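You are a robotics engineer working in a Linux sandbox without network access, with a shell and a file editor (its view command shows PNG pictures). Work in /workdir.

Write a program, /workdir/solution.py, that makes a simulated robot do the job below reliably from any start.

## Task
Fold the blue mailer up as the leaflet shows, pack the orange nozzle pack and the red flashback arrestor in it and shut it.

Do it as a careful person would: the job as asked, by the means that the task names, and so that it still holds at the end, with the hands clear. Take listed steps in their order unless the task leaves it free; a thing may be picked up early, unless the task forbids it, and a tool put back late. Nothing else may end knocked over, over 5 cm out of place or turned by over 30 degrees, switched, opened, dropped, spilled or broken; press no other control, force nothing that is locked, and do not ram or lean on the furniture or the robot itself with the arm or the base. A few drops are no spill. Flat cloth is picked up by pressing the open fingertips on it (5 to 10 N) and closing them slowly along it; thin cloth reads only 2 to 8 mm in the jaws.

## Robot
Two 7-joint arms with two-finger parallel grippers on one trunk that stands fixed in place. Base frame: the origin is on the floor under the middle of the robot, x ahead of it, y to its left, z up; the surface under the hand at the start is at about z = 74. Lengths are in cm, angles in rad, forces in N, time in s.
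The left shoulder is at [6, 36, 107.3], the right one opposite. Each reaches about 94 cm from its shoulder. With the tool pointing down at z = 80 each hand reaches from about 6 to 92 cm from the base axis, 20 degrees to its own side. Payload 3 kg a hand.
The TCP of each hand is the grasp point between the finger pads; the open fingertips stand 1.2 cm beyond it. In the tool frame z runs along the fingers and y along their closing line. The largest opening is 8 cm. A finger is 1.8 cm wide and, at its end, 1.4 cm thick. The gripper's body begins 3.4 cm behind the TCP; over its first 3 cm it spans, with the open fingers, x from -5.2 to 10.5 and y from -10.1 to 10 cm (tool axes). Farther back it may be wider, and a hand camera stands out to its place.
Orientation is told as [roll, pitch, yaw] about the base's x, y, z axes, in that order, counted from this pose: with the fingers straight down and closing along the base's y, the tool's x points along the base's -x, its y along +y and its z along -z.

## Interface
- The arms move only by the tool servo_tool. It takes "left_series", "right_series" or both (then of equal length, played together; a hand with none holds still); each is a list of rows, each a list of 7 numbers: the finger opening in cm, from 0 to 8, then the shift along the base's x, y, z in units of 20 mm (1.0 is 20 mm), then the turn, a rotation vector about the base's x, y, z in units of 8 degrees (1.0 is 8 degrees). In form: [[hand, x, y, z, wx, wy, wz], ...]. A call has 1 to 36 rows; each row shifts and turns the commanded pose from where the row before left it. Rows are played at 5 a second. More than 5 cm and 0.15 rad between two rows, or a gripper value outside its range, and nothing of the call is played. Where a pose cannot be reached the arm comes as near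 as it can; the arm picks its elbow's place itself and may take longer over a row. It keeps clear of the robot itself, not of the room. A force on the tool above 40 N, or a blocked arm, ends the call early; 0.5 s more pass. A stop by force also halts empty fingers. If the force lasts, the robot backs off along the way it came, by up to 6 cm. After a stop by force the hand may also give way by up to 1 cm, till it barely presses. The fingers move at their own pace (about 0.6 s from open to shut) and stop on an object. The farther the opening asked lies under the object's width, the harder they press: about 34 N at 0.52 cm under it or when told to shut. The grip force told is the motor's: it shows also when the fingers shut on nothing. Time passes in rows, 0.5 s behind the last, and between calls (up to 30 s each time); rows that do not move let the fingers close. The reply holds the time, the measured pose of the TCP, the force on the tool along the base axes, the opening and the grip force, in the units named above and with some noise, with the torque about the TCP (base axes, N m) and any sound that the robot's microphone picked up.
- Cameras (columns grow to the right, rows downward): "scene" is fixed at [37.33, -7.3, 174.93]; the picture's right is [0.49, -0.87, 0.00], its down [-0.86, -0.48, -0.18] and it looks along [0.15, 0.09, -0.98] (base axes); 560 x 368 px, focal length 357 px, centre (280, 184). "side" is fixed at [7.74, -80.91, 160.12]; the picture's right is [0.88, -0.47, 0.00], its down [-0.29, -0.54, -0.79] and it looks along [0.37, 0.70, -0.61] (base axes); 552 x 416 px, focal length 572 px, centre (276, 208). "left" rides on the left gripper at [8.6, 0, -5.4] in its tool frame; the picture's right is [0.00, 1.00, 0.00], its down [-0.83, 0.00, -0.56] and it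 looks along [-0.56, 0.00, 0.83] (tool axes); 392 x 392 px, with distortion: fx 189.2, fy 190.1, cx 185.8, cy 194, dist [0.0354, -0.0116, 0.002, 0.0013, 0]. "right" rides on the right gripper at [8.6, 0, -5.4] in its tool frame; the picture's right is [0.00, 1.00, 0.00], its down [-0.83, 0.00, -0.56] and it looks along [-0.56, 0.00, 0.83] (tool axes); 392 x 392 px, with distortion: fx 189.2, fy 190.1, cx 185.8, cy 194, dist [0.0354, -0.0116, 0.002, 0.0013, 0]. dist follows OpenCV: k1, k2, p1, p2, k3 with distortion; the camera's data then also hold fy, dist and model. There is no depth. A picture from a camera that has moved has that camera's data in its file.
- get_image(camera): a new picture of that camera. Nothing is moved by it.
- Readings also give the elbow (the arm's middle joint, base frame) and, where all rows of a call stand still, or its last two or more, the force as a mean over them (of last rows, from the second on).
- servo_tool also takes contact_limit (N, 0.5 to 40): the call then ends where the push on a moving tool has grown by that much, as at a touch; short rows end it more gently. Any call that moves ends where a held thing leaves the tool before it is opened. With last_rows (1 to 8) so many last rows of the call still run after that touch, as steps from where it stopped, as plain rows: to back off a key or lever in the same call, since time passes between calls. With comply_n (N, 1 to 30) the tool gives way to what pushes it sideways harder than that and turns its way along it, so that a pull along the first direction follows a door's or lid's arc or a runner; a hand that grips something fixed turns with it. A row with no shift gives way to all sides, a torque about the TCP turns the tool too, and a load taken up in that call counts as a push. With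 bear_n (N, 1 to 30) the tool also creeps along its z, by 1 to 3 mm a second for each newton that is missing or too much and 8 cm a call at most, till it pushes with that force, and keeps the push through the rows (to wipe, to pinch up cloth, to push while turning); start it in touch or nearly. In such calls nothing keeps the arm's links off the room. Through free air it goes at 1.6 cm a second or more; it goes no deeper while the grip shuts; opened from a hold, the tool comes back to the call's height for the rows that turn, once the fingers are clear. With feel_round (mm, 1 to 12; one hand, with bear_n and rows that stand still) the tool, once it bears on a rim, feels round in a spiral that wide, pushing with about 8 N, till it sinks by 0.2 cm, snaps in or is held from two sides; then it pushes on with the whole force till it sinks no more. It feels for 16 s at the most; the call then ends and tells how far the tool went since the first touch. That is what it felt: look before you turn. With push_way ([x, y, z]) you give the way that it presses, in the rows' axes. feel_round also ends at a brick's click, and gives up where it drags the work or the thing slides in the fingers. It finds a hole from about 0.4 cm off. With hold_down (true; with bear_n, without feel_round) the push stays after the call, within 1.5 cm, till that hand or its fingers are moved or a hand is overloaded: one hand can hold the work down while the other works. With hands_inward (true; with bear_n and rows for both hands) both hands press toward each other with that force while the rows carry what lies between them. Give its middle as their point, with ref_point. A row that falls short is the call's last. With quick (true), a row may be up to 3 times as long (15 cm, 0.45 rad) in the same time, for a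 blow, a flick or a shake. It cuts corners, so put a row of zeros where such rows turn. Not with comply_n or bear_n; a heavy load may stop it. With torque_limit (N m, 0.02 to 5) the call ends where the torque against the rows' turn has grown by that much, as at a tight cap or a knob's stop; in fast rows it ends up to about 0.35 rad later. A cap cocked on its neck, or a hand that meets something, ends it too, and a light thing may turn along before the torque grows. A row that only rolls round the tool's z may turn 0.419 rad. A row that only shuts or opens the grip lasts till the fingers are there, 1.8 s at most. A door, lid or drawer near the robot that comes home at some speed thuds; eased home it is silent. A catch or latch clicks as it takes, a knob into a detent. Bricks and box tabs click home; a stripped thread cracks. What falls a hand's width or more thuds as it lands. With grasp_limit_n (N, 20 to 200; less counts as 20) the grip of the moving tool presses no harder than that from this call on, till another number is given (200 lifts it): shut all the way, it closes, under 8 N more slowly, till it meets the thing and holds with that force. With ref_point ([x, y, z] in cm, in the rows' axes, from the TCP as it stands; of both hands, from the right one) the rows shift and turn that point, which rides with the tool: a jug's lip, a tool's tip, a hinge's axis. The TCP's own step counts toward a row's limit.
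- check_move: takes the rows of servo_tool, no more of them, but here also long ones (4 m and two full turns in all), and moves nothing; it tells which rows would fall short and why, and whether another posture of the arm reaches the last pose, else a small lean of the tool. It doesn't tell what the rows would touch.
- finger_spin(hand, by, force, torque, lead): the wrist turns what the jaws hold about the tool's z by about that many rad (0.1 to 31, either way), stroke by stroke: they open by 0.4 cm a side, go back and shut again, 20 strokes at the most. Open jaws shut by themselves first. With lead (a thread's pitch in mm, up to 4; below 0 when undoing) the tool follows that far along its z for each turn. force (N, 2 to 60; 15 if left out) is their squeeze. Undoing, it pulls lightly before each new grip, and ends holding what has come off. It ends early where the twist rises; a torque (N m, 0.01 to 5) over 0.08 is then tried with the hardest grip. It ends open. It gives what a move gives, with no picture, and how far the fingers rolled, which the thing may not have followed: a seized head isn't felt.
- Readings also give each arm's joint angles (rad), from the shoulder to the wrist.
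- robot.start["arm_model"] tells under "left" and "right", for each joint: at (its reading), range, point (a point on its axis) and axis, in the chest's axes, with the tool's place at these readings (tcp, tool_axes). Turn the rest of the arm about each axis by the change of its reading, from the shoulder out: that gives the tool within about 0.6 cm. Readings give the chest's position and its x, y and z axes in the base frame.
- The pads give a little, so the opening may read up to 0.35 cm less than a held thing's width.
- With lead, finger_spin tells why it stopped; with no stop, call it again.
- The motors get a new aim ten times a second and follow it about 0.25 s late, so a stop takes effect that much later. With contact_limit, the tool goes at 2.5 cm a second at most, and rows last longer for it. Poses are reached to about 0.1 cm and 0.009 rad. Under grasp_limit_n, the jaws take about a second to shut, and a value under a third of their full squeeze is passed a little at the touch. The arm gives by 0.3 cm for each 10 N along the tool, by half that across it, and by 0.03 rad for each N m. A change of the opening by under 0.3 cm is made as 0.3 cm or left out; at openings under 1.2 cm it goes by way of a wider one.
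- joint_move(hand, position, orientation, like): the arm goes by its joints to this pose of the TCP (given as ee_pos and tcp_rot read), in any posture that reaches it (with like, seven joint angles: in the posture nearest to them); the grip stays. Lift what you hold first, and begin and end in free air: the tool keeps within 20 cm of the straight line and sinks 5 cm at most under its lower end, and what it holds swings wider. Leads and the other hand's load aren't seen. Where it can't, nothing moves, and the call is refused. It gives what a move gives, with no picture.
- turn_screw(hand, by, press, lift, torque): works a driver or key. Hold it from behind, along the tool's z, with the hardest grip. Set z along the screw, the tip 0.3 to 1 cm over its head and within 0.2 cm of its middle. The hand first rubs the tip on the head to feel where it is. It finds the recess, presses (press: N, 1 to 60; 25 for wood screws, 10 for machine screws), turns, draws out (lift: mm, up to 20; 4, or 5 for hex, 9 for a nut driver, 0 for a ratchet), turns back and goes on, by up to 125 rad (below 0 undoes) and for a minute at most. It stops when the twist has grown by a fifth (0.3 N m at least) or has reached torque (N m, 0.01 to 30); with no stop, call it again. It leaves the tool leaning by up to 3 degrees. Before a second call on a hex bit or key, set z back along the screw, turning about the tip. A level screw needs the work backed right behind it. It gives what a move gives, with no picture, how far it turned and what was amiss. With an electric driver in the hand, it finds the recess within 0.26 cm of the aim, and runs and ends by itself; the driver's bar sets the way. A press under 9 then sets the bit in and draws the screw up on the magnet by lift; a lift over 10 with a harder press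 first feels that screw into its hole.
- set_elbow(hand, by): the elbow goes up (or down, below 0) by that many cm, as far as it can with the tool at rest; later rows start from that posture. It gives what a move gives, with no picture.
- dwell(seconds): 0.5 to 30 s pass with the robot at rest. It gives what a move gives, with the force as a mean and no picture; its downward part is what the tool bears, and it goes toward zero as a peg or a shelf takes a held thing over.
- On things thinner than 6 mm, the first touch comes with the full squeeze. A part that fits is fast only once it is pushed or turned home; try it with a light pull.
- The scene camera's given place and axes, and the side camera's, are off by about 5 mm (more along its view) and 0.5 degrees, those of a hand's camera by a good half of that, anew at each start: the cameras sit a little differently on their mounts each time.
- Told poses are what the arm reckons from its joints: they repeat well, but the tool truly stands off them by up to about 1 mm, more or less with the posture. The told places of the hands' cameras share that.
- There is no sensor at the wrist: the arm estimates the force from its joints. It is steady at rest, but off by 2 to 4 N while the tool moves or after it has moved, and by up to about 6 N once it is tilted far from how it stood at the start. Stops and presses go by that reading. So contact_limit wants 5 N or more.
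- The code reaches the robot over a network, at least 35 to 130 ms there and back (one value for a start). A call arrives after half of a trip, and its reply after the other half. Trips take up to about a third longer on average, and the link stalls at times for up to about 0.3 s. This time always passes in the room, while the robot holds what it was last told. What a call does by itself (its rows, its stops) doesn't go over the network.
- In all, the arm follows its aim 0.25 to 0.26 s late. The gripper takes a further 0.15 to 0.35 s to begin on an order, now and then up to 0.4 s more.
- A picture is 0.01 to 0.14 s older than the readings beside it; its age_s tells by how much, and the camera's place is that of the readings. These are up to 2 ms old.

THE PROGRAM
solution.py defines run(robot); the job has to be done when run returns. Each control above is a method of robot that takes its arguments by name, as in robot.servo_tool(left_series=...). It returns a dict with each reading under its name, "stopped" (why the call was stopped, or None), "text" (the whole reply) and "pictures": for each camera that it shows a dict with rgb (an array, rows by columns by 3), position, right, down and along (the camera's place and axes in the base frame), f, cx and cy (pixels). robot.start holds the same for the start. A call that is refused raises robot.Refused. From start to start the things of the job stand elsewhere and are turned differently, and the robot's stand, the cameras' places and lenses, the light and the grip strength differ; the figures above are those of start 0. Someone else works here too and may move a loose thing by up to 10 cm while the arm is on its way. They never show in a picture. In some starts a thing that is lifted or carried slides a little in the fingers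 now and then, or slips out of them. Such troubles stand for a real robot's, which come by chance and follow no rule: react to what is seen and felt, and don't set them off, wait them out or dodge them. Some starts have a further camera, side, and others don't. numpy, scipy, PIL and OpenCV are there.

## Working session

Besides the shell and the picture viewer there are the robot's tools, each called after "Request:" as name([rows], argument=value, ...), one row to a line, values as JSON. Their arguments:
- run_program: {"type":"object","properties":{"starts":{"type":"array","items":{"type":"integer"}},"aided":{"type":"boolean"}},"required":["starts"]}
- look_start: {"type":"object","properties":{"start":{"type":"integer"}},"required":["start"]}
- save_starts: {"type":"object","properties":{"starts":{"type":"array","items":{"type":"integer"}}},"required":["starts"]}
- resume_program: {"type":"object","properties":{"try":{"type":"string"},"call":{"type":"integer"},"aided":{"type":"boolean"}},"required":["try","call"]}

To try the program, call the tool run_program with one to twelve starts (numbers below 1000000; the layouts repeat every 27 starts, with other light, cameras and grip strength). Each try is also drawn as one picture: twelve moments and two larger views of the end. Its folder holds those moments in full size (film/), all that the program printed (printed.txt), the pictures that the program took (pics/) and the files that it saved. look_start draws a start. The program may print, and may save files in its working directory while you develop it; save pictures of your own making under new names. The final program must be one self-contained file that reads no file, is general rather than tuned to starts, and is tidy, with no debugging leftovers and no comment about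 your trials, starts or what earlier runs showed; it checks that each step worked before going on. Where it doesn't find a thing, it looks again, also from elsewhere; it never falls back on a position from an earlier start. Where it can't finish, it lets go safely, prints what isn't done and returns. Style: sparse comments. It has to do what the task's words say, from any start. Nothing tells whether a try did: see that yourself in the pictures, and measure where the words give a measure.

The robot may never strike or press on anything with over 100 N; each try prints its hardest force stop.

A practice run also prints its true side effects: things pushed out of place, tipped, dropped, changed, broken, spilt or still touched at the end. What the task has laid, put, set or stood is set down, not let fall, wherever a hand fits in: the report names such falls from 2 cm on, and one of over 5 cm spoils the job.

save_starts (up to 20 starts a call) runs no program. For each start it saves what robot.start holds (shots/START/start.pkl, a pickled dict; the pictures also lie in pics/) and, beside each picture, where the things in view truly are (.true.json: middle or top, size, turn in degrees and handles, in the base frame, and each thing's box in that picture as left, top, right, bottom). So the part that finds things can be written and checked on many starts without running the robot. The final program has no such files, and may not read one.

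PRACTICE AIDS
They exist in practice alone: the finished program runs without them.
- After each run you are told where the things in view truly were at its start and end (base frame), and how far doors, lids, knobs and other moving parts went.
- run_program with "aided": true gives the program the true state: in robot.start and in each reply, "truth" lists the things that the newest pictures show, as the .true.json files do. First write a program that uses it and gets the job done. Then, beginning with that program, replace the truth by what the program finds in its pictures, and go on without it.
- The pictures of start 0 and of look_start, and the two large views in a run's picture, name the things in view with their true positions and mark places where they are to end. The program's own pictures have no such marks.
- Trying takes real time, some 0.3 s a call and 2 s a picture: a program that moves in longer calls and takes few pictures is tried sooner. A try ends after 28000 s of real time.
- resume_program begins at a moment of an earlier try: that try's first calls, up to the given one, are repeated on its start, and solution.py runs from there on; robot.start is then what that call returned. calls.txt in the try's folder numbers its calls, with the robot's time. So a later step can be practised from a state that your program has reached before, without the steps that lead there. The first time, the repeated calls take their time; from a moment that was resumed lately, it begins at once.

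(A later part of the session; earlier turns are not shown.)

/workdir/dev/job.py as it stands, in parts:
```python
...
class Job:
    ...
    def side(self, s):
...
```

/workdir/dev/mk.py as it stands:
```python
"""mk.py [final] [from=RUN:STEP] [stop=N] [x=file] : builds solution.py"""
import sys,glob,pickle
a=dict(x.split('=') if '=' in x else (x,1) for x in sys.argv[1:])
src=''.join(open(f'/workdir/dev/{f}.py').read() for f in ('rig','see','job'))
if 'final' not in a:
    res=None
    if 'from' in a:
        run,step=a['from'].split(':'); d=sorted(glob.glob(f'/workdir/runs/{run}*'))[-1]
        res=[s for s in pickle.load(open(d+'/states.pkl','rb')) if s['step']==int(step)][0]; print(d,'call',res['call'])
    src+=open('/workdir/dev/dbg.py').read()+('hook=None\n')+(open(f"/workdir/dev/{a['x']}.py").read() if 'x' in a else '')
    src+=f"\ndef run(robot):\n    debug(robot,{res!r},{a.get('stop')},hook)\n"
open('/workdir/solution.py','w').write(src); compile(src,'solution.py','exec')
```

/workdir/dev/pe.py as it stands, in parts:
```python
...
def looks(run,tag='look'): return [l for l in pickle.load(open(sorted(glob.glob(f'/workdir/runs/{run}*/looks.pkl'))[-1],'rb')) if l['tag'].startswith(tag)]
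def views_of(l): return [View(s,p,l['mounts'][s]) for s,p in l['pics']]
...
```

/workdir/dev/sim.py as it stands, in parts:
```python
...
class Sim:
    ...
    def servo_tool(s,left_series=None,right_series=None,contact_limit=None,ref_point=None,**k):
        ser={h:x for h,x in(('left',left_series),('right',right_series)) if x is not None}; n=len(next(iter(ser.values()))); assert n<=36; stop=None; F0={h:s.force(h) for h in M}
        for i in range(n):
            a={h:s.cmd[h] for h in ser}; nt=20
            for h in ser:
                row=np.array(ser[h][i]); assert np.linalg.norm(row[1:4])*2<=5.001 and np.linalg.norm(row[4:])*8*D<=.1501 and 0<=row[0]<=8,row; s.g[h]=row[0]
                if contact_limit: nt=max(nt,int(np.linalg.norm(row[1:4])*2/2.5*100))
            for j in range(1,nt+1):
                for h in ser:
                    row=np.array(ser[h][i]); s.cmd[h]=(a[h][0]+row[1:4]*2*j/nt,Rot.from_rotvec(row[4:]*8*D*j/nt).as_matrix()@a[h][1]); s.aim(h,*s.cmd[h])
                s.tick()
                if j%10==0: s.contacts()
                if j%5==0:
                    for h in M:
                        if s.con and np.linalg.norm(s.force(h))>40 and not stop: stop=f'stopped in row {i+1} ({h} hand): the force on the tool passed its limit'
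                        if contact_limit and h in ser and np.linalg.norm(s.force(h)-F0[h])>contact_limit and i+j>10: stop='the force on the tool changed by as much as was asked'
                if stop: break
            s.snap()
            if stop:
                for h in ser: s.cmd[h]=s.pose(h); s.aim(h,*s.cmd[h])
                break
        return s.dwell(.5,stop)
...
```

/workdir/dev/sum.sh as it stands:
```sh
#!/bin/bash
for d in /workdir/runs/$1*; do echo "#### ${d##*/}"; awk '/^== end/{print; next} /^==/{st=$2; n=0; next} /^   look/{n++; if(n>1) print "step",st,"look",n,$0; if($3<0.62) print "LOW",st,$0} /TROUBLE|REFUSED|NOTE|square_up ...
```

```bash
cd /workdir; python3 dev/mk.py
```

```text
(no output)
```

Request:
run_program(starts=[152,153,154,155,156,157,158,160], aided=true)

```text
start 152: the program ran to its end; ended at 699 s after 294 calls; force stops 0; side effects: none; picture: runs/061_start152/film.png
truly, at the start (base frame, cm): blue mailer middle [52.5, -2.0, 74.1], turned -90.0 degrees; orange nozzle pack middle [56.9, 33.8, 74.9], turned 147.0 degrees; blue mailer inside top [52.9, -2.0, 74.3], turned -90.0 degrees; red flashback arrestor middle [60.2, -34.4, 75.0], turned 78.0 degrees; blue mailer right inner wall middle [52.5, -21.9, 74.1], turned to 0.0 degrees (shut 90.0, open 0.0); blue mailer right wall top middle [52.5, -18.5, 74.1], turned to 0.0 degrees (shut 90.0, open 0.0); blue mailer right back ear middle [61.7, -14.2, 74.1], turned to 0.0 degrees (shut 90.0, open 0.0); blue mailer right outer wall middle [52.5, -15.0, 74.1], turned to 0.0 degrees (shut 90.0, open 0.0); blue mailer right lid wing middle [71.0, -13.0, 74.1], turned to 0.0 degrees (shut 90.0, open 0.0); blue mailer right front ear middle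 [43.3, -14.2, 74.1], turned to -0.0 degrees (shut 90.0, open 0.0); blue mailer left inner wall middle [52.5, 17.9, 74.1], turned to 0.0 degrees (shut 90.0, open 0.0); blue mailer left wall top middle [52.5, 14.5, 74.1], turned to 0.0 degrees (shut 90.0, open 0.0); blue mailer left outer wall middle [52.5, 11.0, 74.1], turned to 0.0 degrees (shut 90.0, open 0.0); blue mailer back wall middle [61.8, -2.0, 74.1], turned to -0.0 degrees (shut 90.0, open 0.0); blue mailer left back ear middle [61.7, 10.3, 74.1], turned to 0.0 degrees (shut 90.0, open 0.0); blue mailer left front ear middle [43.3, 10.3, 74.1], turned to -0.0 degrees (shut 90.0, open 0.0)
truly, at the end (base frame, cm): blue mailer middle [53.5, -1.4, 74.1], turned -92.0 degrees; orange nozzle pack middle [54.2, 2.4, 75.2], turned -174.0 degrees; blue mailer inside top [53.9, -1.4, 74.3], turned -92.0 degrees; red flashback arrestor middle [54.3, -5.4, 75.3], turned -4.0 degrees; blue mailer right wall top middle [53.2, -10.9, 80.5], turned to 88.8 degrees (shut 90.0, open 0.0); blue mailer left wall top middle [53.8, 8.1, 80.5], turned to 88.0 degrees (shut 90.0, open 0.0); blue mailer right front ear middle [49.7, -10.8, 77.2], turned to 89.5 degrees (shut 90.0, open 0.0); blue mailer left front ear middle [50.4, 8.2, 77.2], turned to 89.5 degrees (shut 90.0, open 0.0); blue mailer right outer wall middle [53.1, -11.3, 77.3], turned to 89.6 degrees (shut 90.0, open 0.0); blue mailer right lid wing middle [53.2, -9.6, 78.0], turned to 103.1 degrees (shut 90.0, open 0.0); blue mailer right inner wall middle [53.2, -10.5, 77.4], turned to 90.5 degrees (shut 90.0, open 0.0); blue mailer left outer wall middle [53.8, 8.4, 77.3], turned to 89.6 degrees (shut 90.0, open 0.0); blue mailer left lid wing middle [53.8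, 6.7, 78.0], turned to 103.2 degrees (shut 90.0, open 0.0); blue mailer left inner wall middle [53.8, 7.7, 77.4], turned to 91.3 degrees (shut 90.0, open 0.0); blue mailer right back ear middle [56.5, -11.0, 77.1], turned to 89.6 degrees (shut 90.0, open 0.0); blue mailer left back ear middle [57.2, 8.0, 77.1], turned to 89.6 degrees (shut 90.0, open 0.0)
truly, parts that move: blue mailer right inner wall turns from 90 (shut) to 0 (open) degrees: 0 at the start, 0 to 106.8 on the way, 90.5 at the end; blue mailer right wall top turns from 90 (shut) to 0 (open) degrees: 0 at the start, -0.4 to 99.3 on the way, 88.8 at the end; blue mailer right back ear turns from 90 (shut) to 0 (open) degrees: 0 at the start, -78.9 to 165.1 on the way, 89.6 at the end; blue mailer right outer wall turns from 90 (shut) to 0 (open) degrees: 0 at the start, 0 to 90.5 on the way, 89.6 at the end; blue mailer right lid wing turns from 90 (shut) to 0 (open) degrees: 0 at the start, 0 to 172 on the way, 103.1 at the end; blue mailer right front ear turns from 90 (shut) to 0 (open) degrees: -0 at the start, -12.8 to 165.1 on the way, 89.5 at the end; blue mailer left inner wall turns from 90 (shut) to 0 (open) degrees: 0 at the start, 0 to 107 on the way, 91.3 at the end; blue mailer left wall top turns from 90 (shut) to 0 (open) degrees: 0 at the start, -0.5 to 97.9 on the way, 88 at the end

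start 153: the program ran to its end; ended at 720 s after 313 calls; force stops 1, the hardest at 40 N; side effects: none; picture: runs/061_start153/film.png
truly, at the start (base frame, cm): blue mailer middle [52.5, 3.0, 74.1], turned -90.0 degrees; orange nozzle pack middle [58.1, 36.4, 74.9], turned -8.0 degrees; blue mailer inside top [52.9, 3.0, 74.3], turned -90.0 degrees; red flashback arrestor middle [63.4, -32.6, 75.0], turned -84.0 degrees; blue mailer left inner wall middle [52.5, 22.9, 74.1], turned to 0.0 degrees (shut 90.0, open 0.0); blue mailer left wall top middle [52.5, 19.5, 74.1], turned to 0.0 degrees (shut 90.0, open 0.0); blue mailer left outer wall middle [52.5, 16.0, 74.1], turned to 0.0 degrees (shut 90.0, open 0.0); blue mailer left back ear middle [61.7, 15.2, 74.1], turned to 0.0 degrees (shut 90.0, open 0.0); blue mailer left lid wing middle [71.0, 14.0, 74.1], turned to 0.0 degrees (shut 90.0, open 0.0); blue mailer left front ear middle [43.3, 15.2, 74.1], turned to -0.0 degrees (shut 90.0, open 0.0); blue mailer right inner wall middle [52.5, -16.9, 74.1], turned to 0.0 degrees (shut 90.0, open 0.0); blue mailer right wall top middle [52.5, -13.5, 74.1], turned to 0.0 degrees (shut 90.0, open 0.0); blue mailer right back ear middle [61.7, -9.2, 74.1], turned to 0.0 degrees (shut 90.0, open 0.0); blue mailer back wall middle [61.8, 3.0, 74.1], turned to -0.0 degrees (shut 90.0, open 0.0); blue mailer right outer wall middle [52.5, -10.0, 74.1], turned to 0.0 degrees (shut 90.0, open 0.0); blue mailer right lid wing middle [71.0, -8.0, 74.1], turned to 0.0 degrees (shut 90.0, open 0.0)
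truly, at the end (base frame, cm): blue mailer middle [53.8, 3.6, 74.1], turned -88.0 degrees; orange nozzle pack middle [54.6, 7.3, 75.2], turned -2.0 degrees; blue mailer inside top [54.2, 3.6, 74.3], turned -88.0 degrees; blue mailer left wall top middle [53.6, 13.1, 80.5], turned to 89.2 degrees (shut 90.0, open 0.0); blue mailer right wall top middle [54.1, -5.9, 80.5], turned to 87.0 degrees (shut 90.0, open 0.0); blue mailer right front ear middle [50.7, -6.0, 77.2], turned to 89.5 degrees (shut 90.0, open 0.0); blue mailer left front ear middle [50.2, 13.0, 77.2], turned to 89.5 degrees (shut 90.0, open 0.0); blue mailer left outer wall middle [53.6, 13.4, 77.3], turned to 89.6 degrees (shut 90.0, open 0.0); blue mailer left lid wing middle [53.7, 11.7, 78.0], turned to 103.2 degrees (shut 90.0, open 0.0); blue mailer right outer wall middle [54.1, -6.3, 77.3], turned to 89.6 degrees (shut 90.0, open 0.0); blue mailer right lid wing middle [54.1, -4.6, 78.0], turned to 103.0 degrees (shut 90.0, open 0.0); blue mailer left inner wall middle [53.6, 12.7, 77.4], turned to 90.1 degrees (shut 90.0, open 0.0); blue mailer right inner wall middle [54.1, -5.6, 77.4], turned to 92.4 degrees (shut 90.0, open 0.0); blue mailer left back ear middle [56.9, 13.2, 77.1], turned to 89.6 degrees (shut 90.0, open 0.0); blue mailer right back ear middle [57.5, -5.8, 77.1], turned to 89.6 degrees (shut 90.0, open 0.0); blue mailer lid middle [53.9, 3.6, 80.3], turned to 91.2 degrees (shut 90.0, open 0.0)
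truly, parts that move: blue mailer left inner wall turns from 90 (shut) to 0 (open) degrees: 0 at the start, 0 to 101.7 on the way, 90.1 at the end; blue mailer left wall top turns from 90 (shut) to 0 (open) degrees: 0 at the start, -0.5 to 98.6 on the way, 89.2 at the end; blue mailer left outer wall turns from 90 (shut) to 0 (open) degrees: 0 at the start, 0 to 90.6 on the way, 89.6 at the end; blue mailer left back ear turns from 90 (shut) to 0 (open) degrees: 0 at the start, -74.7 to 170.6 on the way, 89.6 at the end; blue mailer left lid wing turns from 90 (shut) to 0 (open) degrees: 0 at the start, -1.5 to 172 on the way, 103.2 at the end; blue mailer left front ear turns from 90 (shut) to 0 (open) degrees: -0 at the start, -14.3 to 165 on the way, 89.5 at the end; blue mailer right inner wall turns from 90 (shut) to 0 (open) degrees: 0 at the start, 0 to 110.7 on the way, 92.4 at the end; blue mailer right wall top turns from 90 (shut) to 0 (open) degrees: 0 at the start, -0.4 to 99.4 on the way, 87 at the end

start 154: the program ran to its end; ended at 736 s after 314 calls; force stops 1, the hardest at 40 N; side effects: none; picture: runs/061_start154/film.png
truly, at the start (base frame, cm): blue mailer middle [48.4, -4.2, 74.1], turned -90.0 degrees; orange nozzle pack middle [55.2, 39.2, 74.9], turned -119.0 degrees; blue mailer inside top [48.8, -4.2, 74.3], turned -90.0 degrees; red flashback arrestor middle [55.1, -27.3, 75.0], turned -128.0 degrees; blue mailer left inner wall middle [48.3, 15.7, 74.1], turned to 0.0 degrees (shut 90.0, open 0.0); blue mailer left wall top middle [48.3, 12.2, 74.1], turned to 0.0 degrees (shut 90.0, open 0.0); blue mailer left back ear middle [57.5, 8.0, 74.1], turned to 0.0 degrees (shut 90.0, open 0.0); blue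 mailer left outer wall middle [48.3, 8.8, 74.1], turned to 0.0 degrees (shut 90.0, open 0.0); blue mailer left lid wing middle [66.9, 6.9, 74.1], turned to 0.0 degrees (shut 90.0, open 0.0); blue mailer right back ear middle [57.6, -16.5, 74.1], turned to 0.0 degrees (shut 90.0, open 0.0); blue mailer right lid wing middle [67.0, -15.2, 74.1], turned to 0.0 degrees (shut 90.0, open 0.0); blue mailer left front ear middle [39.2, 8.0, 74.1], turned to -0.0 degrees (shut 90.0, open 0.0); blue mailer right wall top middle [48.4, -20.7, 74.1], turned to 0.0 degrees (shut 90.0, open 0.0); blue mailer right outer wall middle [48.4, -17.2, 74.1], turned to 0.0 degrees (shut 90.0, open 0.0); blue mailer right inner wall middle [48.4, -24.2, 74.1], turned to 0.0 degrees (shut 90.0, open 0.0); blue mailer back wall middle [57.7, -4.2, 74.1], turned to -0.0 degrees (shut 90.0, open 0.0)
truly, at the end (base frame, cm): blue mailer middle [50.8, 0.3, 74.1], turned -93.0 degrees; orange nozzle pack middle [51.3, 3.9, 75.2], turned 179.0 degrees; blue mailer inside top [51.2, 0.3, 74.3], turned -93.0 degrees; red flashback arrestor middle [50.2, -3.7, 75.3], turned 175.0 degrees; blue mailer right wall top middle [50.3, -9.2, 80.5], turned to 88.6 degrees (shut 90.0, open 0.0); blue mailer left wall top middle [51.2, 9.8, 80.5], turned to 88.4 degrees (shut 90.0, open 0.0); blue mailer right front ear middle [46.9, -9.1, 77.2], turned to 89.5 degrees (shut 90.0, open 0.0); blue mailer left front ear middle [47.8, 9.9, 77.2], turned to 89.5 degrees (shut 90.0, open 0.0); blue mailer right outer wall middle [50.3, -9.6, 77.3], turned to 89.6 degrees (shut 90.0, open 0.0); blue mailer right lid wing middle [50.4, -7.9, 78.0], turned to 103.0 degrees (shut 90.0, open 0.0); blue mailer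 right inner wall middle [50.4, -8.9, 77.4], turned to 90.7 degrees (shut 90.0, open 0.0); blue mailer left outer wall middle [51.2, 10.1, 77.3], turned to 89.6 degrees (shut 90.0, open 0.0); blue mailer left lid wing middle [51.2, 8.4, 78.0], turned to 103.2 degrees (shut 90.0, open 0.0); blue mailer left inner wall middle [51.2, 9.4, 77.4], turned to 91.0 degrees (shut 90.0, open 0.0); blue mailer right back ear middle [53.7, -9.4, 77.1], turned to 89.6 degrees (shut 90.0, open 0.0); blue mailer left back ear middle [54.6, 9.6, 77.1], turned to 89.6 degrees (shut 90.0, open 0.0)
truly, parts that move: blue mailer left inner wall turns from 90 (shut) to 0 (open) degrees: 0 at the start, 0 to 105 on the way, 91 at the end; blue mailer left wall top turns from 90 (shut) to 0 (open) degrees: 0 at the start, -0.4 to 98.8 on the way, 88.4 at the end; blue mailer left back ear turns from 90 (shut) to 0 (open) degrees: 0 at the start, -78.9 to 165.4 on the way, 89.6 at the end; blue mailer left outer wall turns from 90 (shut) to 0 (open) degrees: 0 at the start, 0 to 90.8 on the way, 89.6 at the end; blue mailer left lid wing turns from 90 (shut) to 0 (open) degrees: 0 at the start, -2.9 to 172 on the way, 103.2 at the end; blue mailer right back ear turns from 90 (shut) to 0 (open) degrees: 0 at the start, -78.9 to 164.3 on the way, 89.6 at the end; blue mailer right lid wing turns from 90 (shut) to 0 (open) degrees: 0 at the start, -0.2 to 172 on the way, 103 at the end; blue mailer left front ear turns from 90 (shut) to 0 (open) degrees: -0 at the start, -9.1 to 166.3 on the way, 89.5 at the end

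start 155: the program ran to its end; ended at 694 s after 303 calls; force stops 1, the hardest at 40 N; side effects: none; picture: runs/061_start155/film.png
truly, at the start (base frame, cm): blue mailer middle [57.5, 8.0, 74.1], turned -90.0 degrees; orange nozzle pack middle [64.6, 45.7, 74.9], turned 86.0 degrees; blue mailer inside top [57.9, 8.0, 74.3], turned -90.0 degrees; red flashback arrestor middle [67.4, -21.1, 75.0], turned 42.0 degrees; blue mailer right inner wall middle [57.5, -11.9, 74.1], turned to 0.0 degrees (shut 90.0, open 0.0); blue mailer right wall top middle [57.5, -8.5, 74.1], turned to 0.0 degrees (shut 90.0, open 0.0); blue mailer right outer wall middle [57.5, -5.0, 74.1], turned to 0.0 degrees (shut 90.0, open 0.0); blue mailer right back ear middle [66.7, -4.2, 74.1], turned to 0.0 degrees (shut 90.0, open 0.0); blue mailer right front ear middle [48.3, -4.2, 74.1], turned to -0.0 degrees (shut 90.0, open 0.0); blue mailer left inner wall middle [57.5, 27.9, 74.1], turned to 0.0 degrees (shut 90.0, open 0.0); blue mailer left front ear middle [48.3, 20.3, 74.1], turned to -0.0 degrees (shut 90.0, open 0.0); blue mailer right lid wing middle [76.0, -3.0, 74.1], turned to 0.0 degrees (shut 90.0, open 0.0); blue mailer left wall top middle [57.5, 24.5, 74.1], turned to 0.0 degrees (shut 90.0, open 0.0); blue mailer left outer wall middle [57.5, 21.0, 74.1], turned to 0.0 degrees (shut 90.0, open 0.0); blue mailer back wall middle [66.8, 8.0, 74.1], turned to -0.0 degrees (shut 90.0, open 0.0); blue mailer left back ear middle [66.7, 20.3, 74.1], turned to 0.0 degrees (shut 90.0, open 0.0)
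truly, at the end (base frame, cm): blue mailer middle [58.0, 8.2, 74.1], turned -91.0 degrees; orange nozzle pack middle [58.7, 12.1, 75.2], turned 0.0 degrees; blue mailer inside top [58.4, 8.2, 74.3], turned -91.0 degrees; red flashback arrestor middle [58.5, 4.3, 75.3], turned -3.0 degrees; blue mailer right wall top middle [57.9, -1.4, 80.5], turned to 88.7 degrees (shut 90.0, open 0.0); blue mailer left wall top middle [58.2, 17.7, 80.5], turned to 88.3 degrees (shut 90.0, open 0.0); blue mailer right front ear middle [54.4, -1.3, 77.2], turned to 89.5 degrees (shut 90.0, open 0.0); blue mailer left front ear middle [54.8, 17.7, 77.2], turned to 89.5 degrees (shut 90.0, open 0.0); blue mailer right lid wing middle [57.9, 0.0, 78.1], turned to 103.0 degrees (shut 90.0, open 0.0); blue mailer right outer wall middle [57.9, -1.7, 77.3], turned to 89.6 degrees (shut 90.0, open 0.0); blue mailer left lid wing middle [58.2, 16.3, 78.1], turned to 103.2 degrees (shut 90.0, open 0.0); blue mailer left outer wall middle [58.2, 18.0, 77.3], turned to 89.6 degrees (shut 90.0, open 0.0); blue mailer right inner wall middle [57.9, -1.0, 77.4], turned to 90.7 degrees (shut 90.0, open 0.0); blue mailer left inner wall middle [58.2, 17.3, 77.4], turned to 91.0 degrees (shut 90.0, open 0.0); blue mailer right back ear middle [61.2, -1.4, 77.1], turned to 89.6 degrees (shut 90.0, open 0.0); blue mailer left back ear middle [61.5, 17.6, 77.1], turned to 89.6 degrees (shut 90.0, open 0.0)
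truly, parts that move: blue mailer right inner wall turns from 90 (shut) to 0 (open) degrees: 0 at the start, 0 to 107 on the way, 90.7 at the end; blue mailer right wall top turns from 90 (shut) to 0 (open) degrees: 0 at the start, -0.5 to 98.9 on the way, 88.7 at the end; blue mailer right outer wall turns from 90 (shut) to 0 (open) degrees: 0 at the start, 0 to 90.5 on the way, 89.6 at the end; blue mailer right back ear turns from 90 (shut) to 0 (open) degrees: 0 at the start, -71.5 to 170.4 on the way, 89.6 at the end; blue mailer right front ear turns from 90 (shut) to 0 (open) degrees: -0 at the start, -12.9 to 166.1 on the way, 89.5 at the end; blue mailer left inner wall turns from 90 (shut) to 0 (open) degrees: 0 at the start, 0 to 103 on the way, 91 at the end; blue mailer left front ear turns from 90 (shut) to 0 (open) degrees: -0 at the start, -12.9 to 166.3 on the way, 89.5 at the end; blue mailer right lid wing turns from 90 (shut) to 0 (open) degrees: 0 at the start, 0 to 172 on the way, 103 at the end

start 156: the program ran to its end; ended at 700 s after 304 calls; force stops 1, the hardest at 40 N; side effects: none; picture: runs/061_start156/film.png
truly, at the start (base frame, cm): blue mailer middle [52.5, -2.0, 74.1], turned -90.0 degrees; orange nozzle pack middle [62.0, 35.9, 74.9], turned -88.0 degrees; blue mailer inside top [52.9, -2.0, 74.3], turned -90.0 degrees; red flashback arrestor middle [62.1, -32.7, 75.0], turned -21.0 degrees; blue mailer right back ear middle [61.7, -14.2, 74.1], turned to 0.0 degrees (shut 90.0, open 0.0); blue mailer right inner wall middle [52.5, -21.9, 74.1], turned to 0.0 degrees (shut 90.0, open 0.0); blue mailer right wall top middle [52.5, -18.5, 74.1], turned to 0.0 degrees (shut 90.0, open 0.0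); blue mailer right outer wall middle [52.5, -15.0, 74.1], turned to 0.0 degrees (shut 90.0, open 0.0); blue mailer right lid wing middle [71.0, -13.0, 74.1], turned to 0.0 degrees (shut 90.0, open 0.0); blue mailer back wall middle [61.8, -2.0, 74.1], turned to -0.0 degrees (shut 90.0, open 0.0); blue mailer right front ear middle [43.3, -14.2, 74.1], turned to -0.0 degrees (shut 90.0, open 0.0); blue mailer left inner wall middle [52.5, 17.9, 74.1], turned to 0.0 degrees (shut 90.0, open 0.0); blue mailer lid middle [70.9, -2.0, 74.1], turned to -0.0 degrees (shut 90.0, open 0.0); blue mailer left wall top middle [52.5, 14.5, 74.1], turned to 0.0 degrees (shut 90.0, open 0.0); blue mailer left back ear middle [61.7, 10.2, 74.1], turned to 0.0 degrees (shut 90.0, open 0.0); blue mailer left outer wall middle [52.5, 11.0, 74.1], turned to 0.0 degrees (shut 90.0, open 0.0)
truly, at the end (base frame, cm): blue mailer middle [54.0, -1.7, 74.1], turned -88.0 degrees; orange nozzle pack middle [53.9, 2.1, 75.2], turned -176.0 degrees; blue mailer inside top [54.4, -1.7, 74.3], turned -88.0 degrees; red flashback arrestor middle [54.4, -5.5, 75.3], turned 1.0 degrees; blue mailer left wall top middle [53.7, 7.8, 80.5], turned to 87.8 degrees (shut 90.0, open 0.0); blue mailer right wall top middle [54.3, -11.2, 80.5], turned to 88.2 degrees (shut 90.0, open 0.0); blue mailer left outer wall middle [53.7, 8.2, 77.3], turned to 89.6 degrees (shut 90.0, open 0.0); blue mailer right outer wall middle [54.3, -11.5, 77.3], turned to 89.6 degrees (shut 90.0, open 0.0); blue mailer left back ear middle [57.1, 7.9, 77.1], turned to 89.5 degrees (shut 90.0, open 0.0); blue mailer left lid wing middle [53.8, 6.5, 78.0], turned to 103.2 degrees (shut 90.0, open 0.0); blue mailer left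 inner wall middle [53.7, 7.5, 77.4], turned to 91.5 degrees (shut 90.0, open 0.0); blue mailer right lid wing middle [54.3, -9.8, 78.0], turned to 103.0 degrees (shut 90.0, open 0.0); blue mailer right inner wall middle [54.3, -10.8, 77.4], turned to 91.2 degrees (shut 90.0, open 0.0); blue mailer right back ear middle [57.7, -11.1, 77.1], turned to 89.5 degrees (shut 90.0, open 0.0); blue mailer right front ear middle [50.9, -11.3, 77.2], turned to 89.5 degrees (shut 90.0, open 0.0); blue mailer left front ear middle [50.3, 7.7, 77.2], turned to 89.5 degrees (shut 90.0, open 0.0)
truly, parts that move: blue mailer right back ear turns from 90 (shut) to 0 (open) degrees: 0 at the start, -78.8 to 164.1 on the way, 89.5 at the end; blue mailer right inner wall turns from 90 (shut) to 0 (open) degrees: 0 at the start, 0 to 106.5 on the way, 91.2 at the end; blue mailer right wall top turns from 90 (shut) to 0 (open) degrees: 0 at the start, -0.5 to 99.3 on the way, 88.2 at the end; blue mailer right outer wall turns from 90 (shut) to 0 (open) degrees: 0 at the start, 0 to 90.5 on the way, 89.6 at the end; blue mailer right lid wing turns from 90 (shut) to 0 (open) degrees: 0 at the start, -0.6 to 172 on the way, 103 at the end; blue mailer back wall turns from 90 (shut) to 0 (open) degrees: -0 at the start, -0 to 161.5 on the way, 90.6 at the end; blue mailer right front ear turns from 90 (shut) to 0 (open) degrees: -0 at the start, -15.4 to 165.7 on the way, 89.5 at the end; blue mailer left inner wall turns from 90 (shut) to 0 (open) degrees: 0 at the start, 0 to 107 on the way, 91.5 at the end

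start 157: the program ran to its end; ended at 692 s after 303 calls; force stops 1, the hardest at 40 N; side effects: none; picture: runs/061_start157/film.png
truly, at the start (base frame, cm): blue mailer middle [57.7, 0.0, 74.1], turned -89.0 degrees; orange nozzle pack middle [64.1, 37.2, 74.9], turned 180.0 degrees; blue mailer inside top [58.1, 0.0, 74.3], turned -89.0 degrees; red flashback arrestor middle [64.1, -31.4, 75.0], turned 71.0 degrees; blue mailer right inner wall middle [57.9, -19.9, 74.1], turned to 0.0 degrees (shut 90.0, open 0.0); blue mailer right wall top middle [57.9, -16.5, 74.1], turned to 0.0 degrees (shut 90.0, open 0.0); blue mailer right outer wall middle [57.8, -13.0, 74.1], turned to 0.0 degrees (shut 90.0, open 0.0); blue mailer right back ear middle [67.0, -12.2, 74.1], turned to 0.0 degrees (shut 90.0, open 0.0); blue mailer left front ear middle [48.3, 12.1, 74.1], turned to -0.0 degrees (shut 90.0, open 0.0); blue mailer right front ear middle [48.6, -12.4, 74.1], turned to -0.0 degrees (shut 90.0, open 0.0); blue mailer left wall top middle [57.4, 16.5, 74.1], turned to 0.0 degrees (shut 90.0, open 0.0); blue mailer left inner wall middle [57.4, 19.9, 74.1], turned to 0.0 degrees (shut 90.0, open 0.0); blue mailer left outer wall middle [57.5, 13.0, 74.1], turned to 0.0 degrees (shut 90.0, open 0.0); blue mailer right lid wing middle [76.3, -10.8, 74.1], turned to 0.0 degrees (shut 90.0, open 0.0); blue mailer front wall middle [48.4, -0.1, 74.1], turned to 0.0 degrees (shut 90.0, open 0.0); blue mailer left back ear middle [66.7, 12.3, 74.1], turned to 0.0 degrees (shut 90.0, open 0.0)
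truly, at the end (base frame, cm): blue mailer middle [56.9, 0.0, 74.1], turned -92.0 degrees; orange nozzle pack middle [57.3, 3.8, 75.2], turned 179.0 degrees; blue mailer inside top [57.3, 0.0, 74.3], turned -92.0 degrees; red flashback arrestor middle [57.1, -4.1, 75.3], turned -4.0 degrees; blue mailer right wall top middle [56.5, -9.5, 80.5], turned to 87.1 degrees (shut 90.0, open 0.0); blue mailer left wall top middle [57.3, 9.5, 80.5], turned to 85.4 degrees (shut 90.0, open 0.0); blue mailer left front ear middle [53.9, 9.6, 77.2], turned to 89.6 degrees (shut 90.0, open 0.0); blue mailer right front ear middle [53.1, -9.4, 77.2], turned to 89.5 degrees (shut 90.0, open 0.0); blue mailer right lid wing middle [56.6, -8.2, 78.1], turned to 103.0 degrees (shut 90.0, open 0.0); blue mailer right outer wall middle [56.5, -9.9, 77.3], turned to 89.6 degrees (shut 90.0, open 0.0); blue mailer left lid wing middle [57.2, 8.2, 78.1], turned to 103.2 degrees (shut 90.0, open 0.0); blue mailer left outer wall middle [57.3, 9.8, 77.3], turned to 89.6 degrees (shut 90.0, open 0.0); blue mailer right inner wall middle [56.5, -9.1, 77.4], turned to 92.2 degrees (shut 90.0, open 0.0); blue mailer left inner wall middle [57.3, 9.1, 77.4], turned to 93.9 degrees (shut 90.0, open 0.0); blue mailer right back ear middle [59.9, -9.6, 77.1], turned to 89.6 degrees (shut 90.0, open 0.0); blue mailer left back ear middle [60.6, 9.4, 77.1], turned to 89.6 degrees (shut 90.0, open 0.0)
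truly, parts that move: blue mailer right inner wall turns from 90 (shut) to 0 (open) degrees: 0 at the start, 0 to 108 on the way, 92.2 at the end; blue mailer right wall top turns from 90 (shut) to 0 (open) degrees: 0 at the start, -0.4 to 99 on the way, 87.1 at the end; blue mailer right outer wall turns from 90 (shut) to 0 (open) degrees: 0 at the start, 0 to 90.5 on the way, 89.6 at the end; blue mailer right back ear turns from 90 (shut) to 0 (open) degrees: 0 at the start, -78.9 to 164.2 on the way, 89.6 at the end; blue mailer left front ear turns from 90 (shut) to 0 (open) degrees: -0 at the start, -4.5 to 166.5 on the way, 89.6 at the end; blue mailer right front ear turns from 90 (shut) to 0 (open) degrees: -0 at the start, -4.5 to 165.3 on the way, 89.5 at the end; blue mailer left wall top turns from 90 (shut) to 0 (open) degrees: 0 at the start, -0.5 to 98.6 on the way, 85.4 at the end; blue mailer left inner wall turns from 90 (shut) to 0 (open) degrees: 0 at the start, 0 to 106.1 on the way, 93.9 at the end

start 158: the program ran to its end; ended at 773 s after 333 calls; force stops 2, the hardest at 40 N; side effects: none; picture: runs/061_start158/film.png
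truly, at the start (base frame, cm): blue mailer middle [52.5, -2.0, 74.1], turned -90.0 degrees; orange nozzle pack middle [61.8, 31.5, 74.9], turned 51.0 degrees; blue mailer inside top [52.9, -2.0, 74.3], turned -90.0 degrees; red flashback arrestor middle [60.3, -34.2, 75.0], turned -148.0 degrees; blue mailer right inner wall middle [52.5, -21.9, 74.1], turned to 0.0 degrees (shut 90.0, open 0.0); blue mailer right wall top middle [52.5, -18.5, 74.1], turned to 0.0 degrees (shut 90.0, open 0.0); blue mailer right back ear middle [61.7, -14.2, 74.1], turned to 0.0 degrees (shut 90.0, open 0.0); blue mailer right outer wall middle [52.5, -15.0, 74.1], turned to 0.0 degrees (shut 90.0, open 0.0); blue mailer left inner wall middle [52.5, 17.9, 74.1], turned to 0.0 degrees (shut 90.0, open 0.0); blue mailer right lid wing middle [71.0, -13.0, 74.1], turned to 0.0 degrees (shut 90.0, open 0.0); blue mailer left wall top middle [52.5, 14.5, 74.1], turned to 0.0 degrees (shut 90.0, open 0.0); blue mailer right front ear middle [43.3, -14.2, 74.1], turned to -0.0 degrees (shut 90.0, open 0.0); blue mailer left outer wall middle [52.5, 11.0, 74.1], turned to 0.0 degrees (shut 90.0, open 0.0); blue mailer left back ear middle [61.7, 10.3, 74.1], turned to 0.0 degrees (shut 90.0, open 0.0); blue mailer left front ear middle [43.3, 10.3, 74.1], turned to -0.0 degrees (shut 90.0, open 0.0); blue mailer back wall middle [61.8, -2.0, 74.1], turned to -0.0 degrees (shut 90.0, open 0.0)
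truly, at the end (base frame, cm): blue mailer middle [53.3, 0.1, 74.1], turned -93.0 degrees; orange nozzle pack middle [54.1, 4.0, 75.2], turned -1.0 degrees; blue mailer inside top [53.7, 0.1, 74.3], turned -93.0 degrees; red flashback arrestor middle [52.8, -3.7, 75.3], turned 176.0 degrees; blue mailer right wall top middle [52.9, -9.4, 80.5], turned to 86.0 degrees (shut 90.0, open 0.0); blue mailer left wall top middle [53.8, 9.6, 80.5], turned to 87.7 degrees (shut 90.0, open 0.0); blue mailer right front ear middle [49.5, -9.3, 77.2], turned to 89.5 degrees (shut 90.0, open 0.0); blue mailer left front ear middle [50.3, 9.7, 77.2], turned to 89.5 degrees (shut 90.0, open 0.0); blue mailer right outer wall middle [52.9, -9.8, 77.3], turned to 89.6 degrees (shut 90.0, open 0.0); blue mailer right lid wing middle [53.0, -8.1, 78.0], turned to 103.0 degrees (shut 90.0, open 0.0); blue mailer right inner wall middle [52.9, -9.0, 77.4], turned to 93.4 degrees (shut 90.0, open 0.0); blue mailer left lid wing middle [53.7, 8.2, 78.0], turned to 103.2 degrees (shut 90.0, open 0.0); blue mailer left outer wall middle [53.8, 9.9, 77.3], turned to 89.6 degrees (shut 90.0, open 0.0); blue mailer left inner wall middle [53.7, 9.2, 77.4], turned to 91.6 degrees (shut 90.0, open 0.0); blue mailer right back ear middle [56.3, -9.6, 77.1], turned to 89.6 degrees (shut 90.0, open 0.0); blue mailer left back ear middle [57.1, 9.4, 77.1], turned to 89.6 degrees (shut 90.0, open 0.0)
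truly, parts that move: blue mailer right inner wall turns from 90 (shut) to 0 (open) degrees: 0 at the start, 0 to 109 on the way, 93.4 at the end; blue mailer right wall top turns from 90 (shut) to 0 (open) degrees: 0 at the start, -0.5 to 99.3 on the way, 86 at the end; blue mailer right back ear turns from 90 (shut) to 0 (open) degrees: 0 at the start, -78.8 to 164.8 on the way, 89.6 at the end; blue mailer right outer wall turns from 90 (shut) to 0 (open) degrees: 0 at the start, 0 to 90.5 on the way, 89.6 at the end; blue mailer left inner wall turns from 90 (shut) to 0 (open) degrees: 0 at the start, 0 to 107.4 on the way, 91.6 at the end; blue mailer right lid wing turns from 90 (shut) to 0 (open) degrees: 0 at the start, -0.5 to 172 on the way, 103 at the end; blue mailer left wall top turns from 90 (shut) to 0 (open) degrees: 0 at the start, -0.5 to 98.6 on the way, 87.7 at the end; blue mailer right front ear turns from 90 (shut) to 0 (open) degrees: -0 at the start, -6.9 to 165.4 on the way, 89.5 at the end

start 160: the program ran to its end; ended at 715 s after 307 calls; force stops 0; side effects: none; picture: runs/061_start160/film.png
truly, at the start (base frame, cm): blue mailer middle [52.5, 8.0, 74.1], turned -90.0 degrees; orange nozzle pack middle [63.4, 44.6, 74.9], turned 55.0 degrees; blue mailer inside top [52.9, 8.0, 74.3], turned -90.0 degrees; red flashback arrestor middle [61.1, -26.5, 75.0], turned 43.0 degrees; blue mailer right inner wall middle [52.5, -11.9, 74.1], turned to 0.0 degrees (shut 90.0, open 0.0); blue mailer right back ear middle [61.7, -4.2, 74.1], turned to 0.0 degrees (shut 90.0, open 0.0); blue mailer right wall top middle [52.5, -8.5, 74.1], turned to 0.0 degrees (shut 90.0, open 0.0); blue mailer right outer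 wall middle [52.5, -5.0, 74.1], turned to 0.0 degrees (shut 90.0, open 0.0); blue mailer right lid wing middle [71.0, -3.0, 74.1], turned to 0.0 degrees (shut 90.0, open 0.0); blue mailer left front ear middle [43.3, 20.3, 74.1], turned to -0.0 degrees (shut 90.0, open 0.0); blue mailer left wall top middle [52.5, 24.5, 74.1], turned to 0.0 degrees (shut 90.0, open 0.0); blue mailer left inner wall middle [52.5, 27.9, 74.1], turned to 0.0 degrees (shut 90.0, open 0.0); blue mailer left outer wall middle [52.5, 21.0, 74.1], turned to 0.0 degrees (shut 90.0, open 0.0); blue mailer right front ear middle [43.3, -4.2, 74.1], turned to -0.0 degrees (shut 90.0, open 0.0); blue mailer back wall middle [61.8, 8.0, 74.1], turned to -0.0 degrees (shut 90.0, open 0.0); blue mailer front wall middle [43.2, 8.0, 74.1], turned to 0.0 degrees (shut 90.0, open 0.0)
truly, at the end (base frame, cm): blue mailer middle [53.5, 8.1, 74.1], turned -88.0 degrees; orange nozzle pack middle [53.7, 11.9, 75.2], turned 3.0 degrees; blue mailer inside top [53.9, 8.1, 74.3], turned -88.0 degrees; red flashback arrestor middle [54.0, 4.2, 75.3], turned 0.0 degrees; blue mailer left wall top middle [53.2, 17.7, 80.5], turned to 89.3 degrees (shut 90.0, open 0.0); blue mailer right wall top middle [53.8, -1.4, 80.5], turned to 88.0 degrees (shut 90.0, open 0.0); blue mailer right front ear middle [50.4, -1.5, 77.2], turned to 89.5 degrees (shut 90.0, open 0.0); blue mailer left front ear middle [49.8, 17.5, 77.2], turned to 89.5 degrees (shut 90.0, open 0.0); blue mailer left outer wall middle [53.2, 18.0, 77.3], turned to 89.6 degrees (shut 90.0, open 0.0); blue mailer left lid wing middle [53.3, 16.3, 78.0], turned to 103.2 degrees (shut 90.0, open 0.0); blue mailer right outer wall middle [53.8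, -1.7, 77.3], turned to 89.6 degrees (shut 90.0, open 0.0); blue mailer right lid wing middle [53.8, 0.0, 78.0], turned to 103.0 degrees (shut 90.0, open 0.0); blue mailer left inner wall middle [53.3, 17.3, 77.4], turned to 90.0 degrees (shut 90.0, open 0.0); blue mailer right inner wall middle [53.8, -1.0, 77.4], turned to 91.3 degrees (shut 90.0, open 0.0); blue mailer left back ear middle [56.6, 17.7, 77.1], turned to 89.6 degrees (shut 90.0, open 0.0); blue mailer right back ear middle [57.1, -1.3, 77.1], turned to 89.6 degrees (shut 90.0, open 0.0)
truly, parts that move: blue mailer right inner wall turns from 90 (shut) to 0 (open) degrees: 0 at the start, 0 to 106.5 on the way, 91.3 at the end; blue mailer right back ear turns from 90 (shut) to 0 (open) degrees: 0 at the start, -78.5 to 164.8 on the way, 89.6 at the end; blue mailer right wall top turns from 90 (shut) to 0 (open) degrees: 0 at the start, -0.4 to 99.2 on the way, 88 at the end; blue mailer right outer wall turns from 90 (shut) to 0 (open) degrees: 0 at the start, 0 to 90.5 on the way, 89.6 at the end; blue mailer right lid wing turns from 90 (shut) to 0 (open) degrees: 0 at the start, 0 to 172 on the way, 103 at the end; blue mailer left front ear turns from 90 (shut) to 0 (open) degrees: -0 at the start, -14 to 165.2 on the way, 89.5 at the end; blue mailer left wall top turns from 90 (shut) to 0 (open) degrees: 0 at the start, -0.4 to 98.9 on the way, 89.3 at the end; blue mailer left inner wall turns from 90 (shut) to 0 (open) degrees: 0 at the start, 0 to 99.2 on the way, 90 at the end
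```

```bash
cd /workdir; dev/sum.sh 061 22 | sed 's/stopped in row/STOP/; s/the force on the tool passed its limit//; s/(the readings.*//; s/; the commanded.*//' | grep -v "step 0 look 2"
```

```text
#### 061_start152
LOW 9    look:587 share 0.59 n2 1.8s x+0.08 y-0.26 yaw-0.27 Lid93(91) T54(60)
step 9 look 2    look:587 share 0.55 n4 3.9s x+0.06 y-0.26 yaw-0.13 Lid93(91) T54(60)
LOW 9    look:587 share 0.55 n4 3.9s x+0.06 y-0.26 yaw-0.13 Lid93(91) T54(60)
LOW 10    look:587 share 0.57 n2 0.9s x+0.12 y-0.20 yaw-0.27 Lid133(131) T55(60) lW106(103) rW106(103)
step 10 look 2    look:587 share 0.51 n4 1.8s x+0.10 y+0.05 yaw-0.28 Lid133(131) T55(60) lW111(103)
LOW 10    look:587 share 0.51 n4 1.8s x+0.10 y+0.05 yaw-0.28 Lid133(131) T55(60) lW111(103)
LOW 11    look:587 share 0.60 n2 0.9s x+0.05 y-0.14 yaw-0.44 Lid180(182) lW111(103)
== end call 294 clock 699 real 839 F=89 B=91 Lid=91 T=89 lFe=90 lBe=90 lO=90 lT=88 lI=91 lW=103 rFe=90 rBe=90 rO=90 rT=89 rI=90 rW=103
#### 061_start153
step 0 [18] prime_back_wall:721 NOTE STOP 3 (right hand):  at 40 N 
step 0 look 3    look:587 share 0.80 n2 0.7s x+0.15 y+0.02 yaw-0.38 B11(10) Lid28(55)
step 5 [156] side:930 NOTE STOP 21 (left hand): the held thing left the tool
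step 5 [158] side:930 NOTE STOP 2 (left hand): the held thing left the tool
== end call 313 clock 720 real 854 F=90 B=91 Lid=91 T=88 lFe=90 lBe=90 lO=90 lT=89 lI=90 lW=103 rFe=90 rBe=90 rO=90 rT=87 rI=92 rW=103
#### 061_start154
step 0 [29] prime_back_wall:721 NOTE STOP 13 (right hand):  at 40 N 
step 9 [241] square_up:686 @50.1,-0.2,-0.1 y0 ora[0.9 3.7 1.1] y-179 t0 red[ 0.3 -4.   1.2] y179 t0
step 9 look 2    look:587 share 0.80 n2 2.2s x+0.13 y-0.01 yaw-0.61 Lid91(89) T57(60)
== end call 314 clock 736 real 882 F=90 B=91 Lid=91 T=89 lFe=90 lBe=90 lO=90 lT=88 lI=91 lW=103 rFe=90 rBe=90 rO=90 rT=89 rI=91 rW=103
#### 061_start155
step 0 [45] prime_back_wall:720 NOTE STOP 8 (right hand):  at 40 N 
step 6 [180] side:930 NOTE STOP 21 (right hand): the held thing left the tool
== end call 303 clock 694 real 849 F=90 B=91 Lid=90 T=90 lFe=90 lBe=90 lO=90 lT=88 lI=91 lW=103 rFe=90 rBe=90 rO=90 rT=89 rI=91 rW=103
#### 061_start156
step 0 [28] prime_back_wall:720 NOTE STOP 8 (right hand):  at 40 N 
LOW 11    look:587 share 0.56 n2 1.1s x-0.12 y-0.00 yaw+0.20 Lid174(182) lW108(103) rW106(103)
step 11 look 2    look:587 share 0.66 n4 2.2s x-0.13 y+0.00 yaw-0.00 Lid174(182) lW108(103) rW106(103)
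== end call 304 clock 700 real 823 F=90 B=91 Lid=91 T=88 lFe=90 lBe=90 lO=90 lT=88 lI=92 lW=103 rFe=90 rBe=90 rO=90 rT=88 rI=91 rW=103
#### 061_start157
step 0 [18] prime_back_wall:721 NOTE STOP 13 (right hand):  at 40 N 
step 9 [230] square_up:686 @56.5,-0.2,-0.1 y0 ora[0.7 3.8 1.1] y-180 t0 red[ 0.9 -4.1  1.2] y-1 t0
step 9 look 2    look:587 share 0.73 n2 1.9s x+0.03 y-0.06 yaw-0.06 Lid93(90) T56(60) rW107(103)
== end call 303 clock 692 real 849 F=90 B=91 Lid=90 T=90 lFe=90 lBe=90 lO=90 lT=85 lI=94 lW=103 rFe=90 rBe=90 rO=90 rT=87 rI=92 rW=103
#### 061_start158
step 0 [47] square_up:686 @52.2,-0.9,-0.1 y0
step 0 look 3    look:587 share 0.90 n2 0.5s x-0.08 y+0.05 yaw+0.39 B-0(-0) Lid12(12)
step 0 look 4    look:587 share 0.82 n2 0.8s x-0.15 y+0.06 yaw-0.05 B11(10) Lid29(56)
step 1 [82] back_wall:765 NOTE STOP 3 (right hand):  at 40 N 
step 3 [122] square_up:686 @53.9,-0.3,0.2 y0 t1
step 3 look 2    look:587 share 0.83 n2 1.3s x-0.10 y+0.06 yaw+0.65 B85(88) Lid47(50) F79(85)
step 5 [184] lock_side:904 NOTE STOP 7 (right hand):  at 40 N 
== end call 333 clock 773 real 891 F=90 B=91 Lid=90 T=89 lFe=90 lBe=90 lO=90 lT=88 lI=92 lW=103 rFe=90 rBe=90 rO=90 rT=86 rI=93 rW=103
#### 061_start160
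step 0 look 3    look:587 share 0.82 n2 0.8s x-0.02 y-0.05 yaw-0.06 B10(10) Lid28(56)
step 5 [154] side:930 NOTE STOP 21 (left hand): the held thing left the tool
step 5 [157] lock_side:898 NOTE STOP 8 (left hand): the held thing left the tool
== end call 307 clock 715 real 881 F=90 B=91 Lid=91 T=88 lFe=90 lBe=90 lO=90 lT=89 lI=90 lW=103 rFe=90 rBe=90 rO=90 rT=88 rI=91 rW=103
```

```bash
cd /workdir; grep -l -E "pack:|take:|set_down" runs/0[56]*/marks.txt | while read f; do if grep -qE "(pack|check_hold|set_down|take|slide_away).*(left the tool|not held|in the way|came down|lost sight|too near)" $f; then echo "## $f"; awk '/^== 7/{p=1} /^== 9/{p=0} p' $f | grep -E "NOTE|TROUBLE|ora|red|==" | cut -c1-210 | sed 's/stopped in row/STOP/; s/(the readings.*stop)//; s/; the commanded pose is now the measured one//' | head -24; fi; done; grep -E "packed|red\[" runs/061_start153/marks.txt | tail -3
```

```text
## runs/056_start127/marks.txt
== 7 pack the nozzle pack call 200 clock 498 real 557
[210] pack:988 ora[-5.  22.2 11.4] y-167 t0
[211] pack:991 ora[0.3 3.5 9.3] y-168 t13
[213] set_down:966 ora[0.2 3.6 1.7] y-168 t13
[214] set_down:969 ora[0.2 3.8 1.1] y-167 t0
== 8 pack the flashback arrestor call 218 clock 530 real 580
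[228] pack:988 NOTE heard: thud STOP 10 (right hand): the held thing left the tool red[  8.1 -27.8   0.9] y-144 t120
TROUBLE pack:988 STOP 10 (right hand): the held thing left the tool
[247] pack:988 red[  3.7 -22.9  11.2] y-168 t120
[248] pack:991 red[ 0.9 -3.7  9.3] y-168 t133
[250] set_down:966 red[ 1.  -3.6  1.6] y-168 t133
[251] set_down:969 red[ 1.1 -3.9  1.2] y-168 t120
## runs/058_start136/marks.txt
== 7 pack the nozzle pack call 193 clock 454 real 621
[203] pack:1024 ora[-1.5 22.8 11.2] y3 t0
[204] pack:1027 ora[0.7 3.6 9.3] y3 t13
[206] set_down:1002 ora[0.6 3.7 1.7] y3 t13
[207] set_down:1005 ora[0.6 3.8 1.1] y3 t0
== 8 pack the flashback arrestor call 211 clock 484 real 642
[221] pack:1024 red[ -0.1 -23.   11.2] y-178 t0
[222] pack:1027 NOTE heard: thud STOP 5 (right hand): the held thing left the tool red[  0.  -18.2   0.8] y-175 t0
TROUBLE pack:1027 STOP 5 (right hand): the held thing left the tool
[239] slide_away:964 NOTE STOP 13 (right hand): the force on the tool changed by as much as was asked; the commanded pose now lies on the row's li
[240] slide_away:965 NOTE STOP 15 (right hand): the force on the tool passed its limit at 40 N ; the command red[  0.1 -19.    0.9] y-176 t60
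TROUBLE slide_away:965 STOP 15 (right hand): the force on the tool passed its limit at 40 N 
[257] slide_away:964 NOTE STOP 13 (right hand): the force on the tool changed by as much as was asked; the commanded pose now lies on the row's li
[258] slide_away:965 red[  1.  -33.1   0.8] y179 t60
[270] pack:1024 red[  0.  -23.   11.3] y-178 t60
[271] pack:1027 red[ 0.4 -3.7  9.2] y-177 t48
[273] set_down:1002 red[ 0.2 -3.7  1.7] y-177 t48
[274] set_down:1005 red[ 0.2 -3.9  1.2] y-177 t60
   packed nozzle pack [ 1.3   3.94 -1.08]
   packed flashback arrestor [ 0.35 -4.46 -3.63]
   packed flashback arrestor [ -0.15  -3.61 -20.48]
```

```bash
cd /workdir; ls viz | head -30; python3 - <<'E'
import cv2,glob,numpy as np
exec(open('/workdir/dev/pe.py').read())
l=looks('061_start156')[0]; s,p=l['pics'][1]; v=views_of(l)[1]
t=l['truth']; print([k for k in t if 'mailer' not in k])
im=cv2.imread('start0/pics/000_scene.png'); print(im.shape)
im=cv2.imread(sorted(glob.glob('shots/*/pics/*side.png'))[0]); cv2.imwrite('viz/a.png',cv2.resize(im,None,fx=2,fy=2,interpolation=cv2.INTER_CUBIC))
E
```

```text
a.png
all0.png
all1.png
all2.png
b.png
back_wall.state
c.png
ears.state
flaps.state
front_wall.state
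items.state
lower_lid.state
mock.pkl
park.state
s0_left.png
s0_right.png
s0_scene.png
s0_side.png
shut.state
side.state
x1.state
['orange nozzle pack', 'red flashback arrestor']
(368, 560, 3)
```

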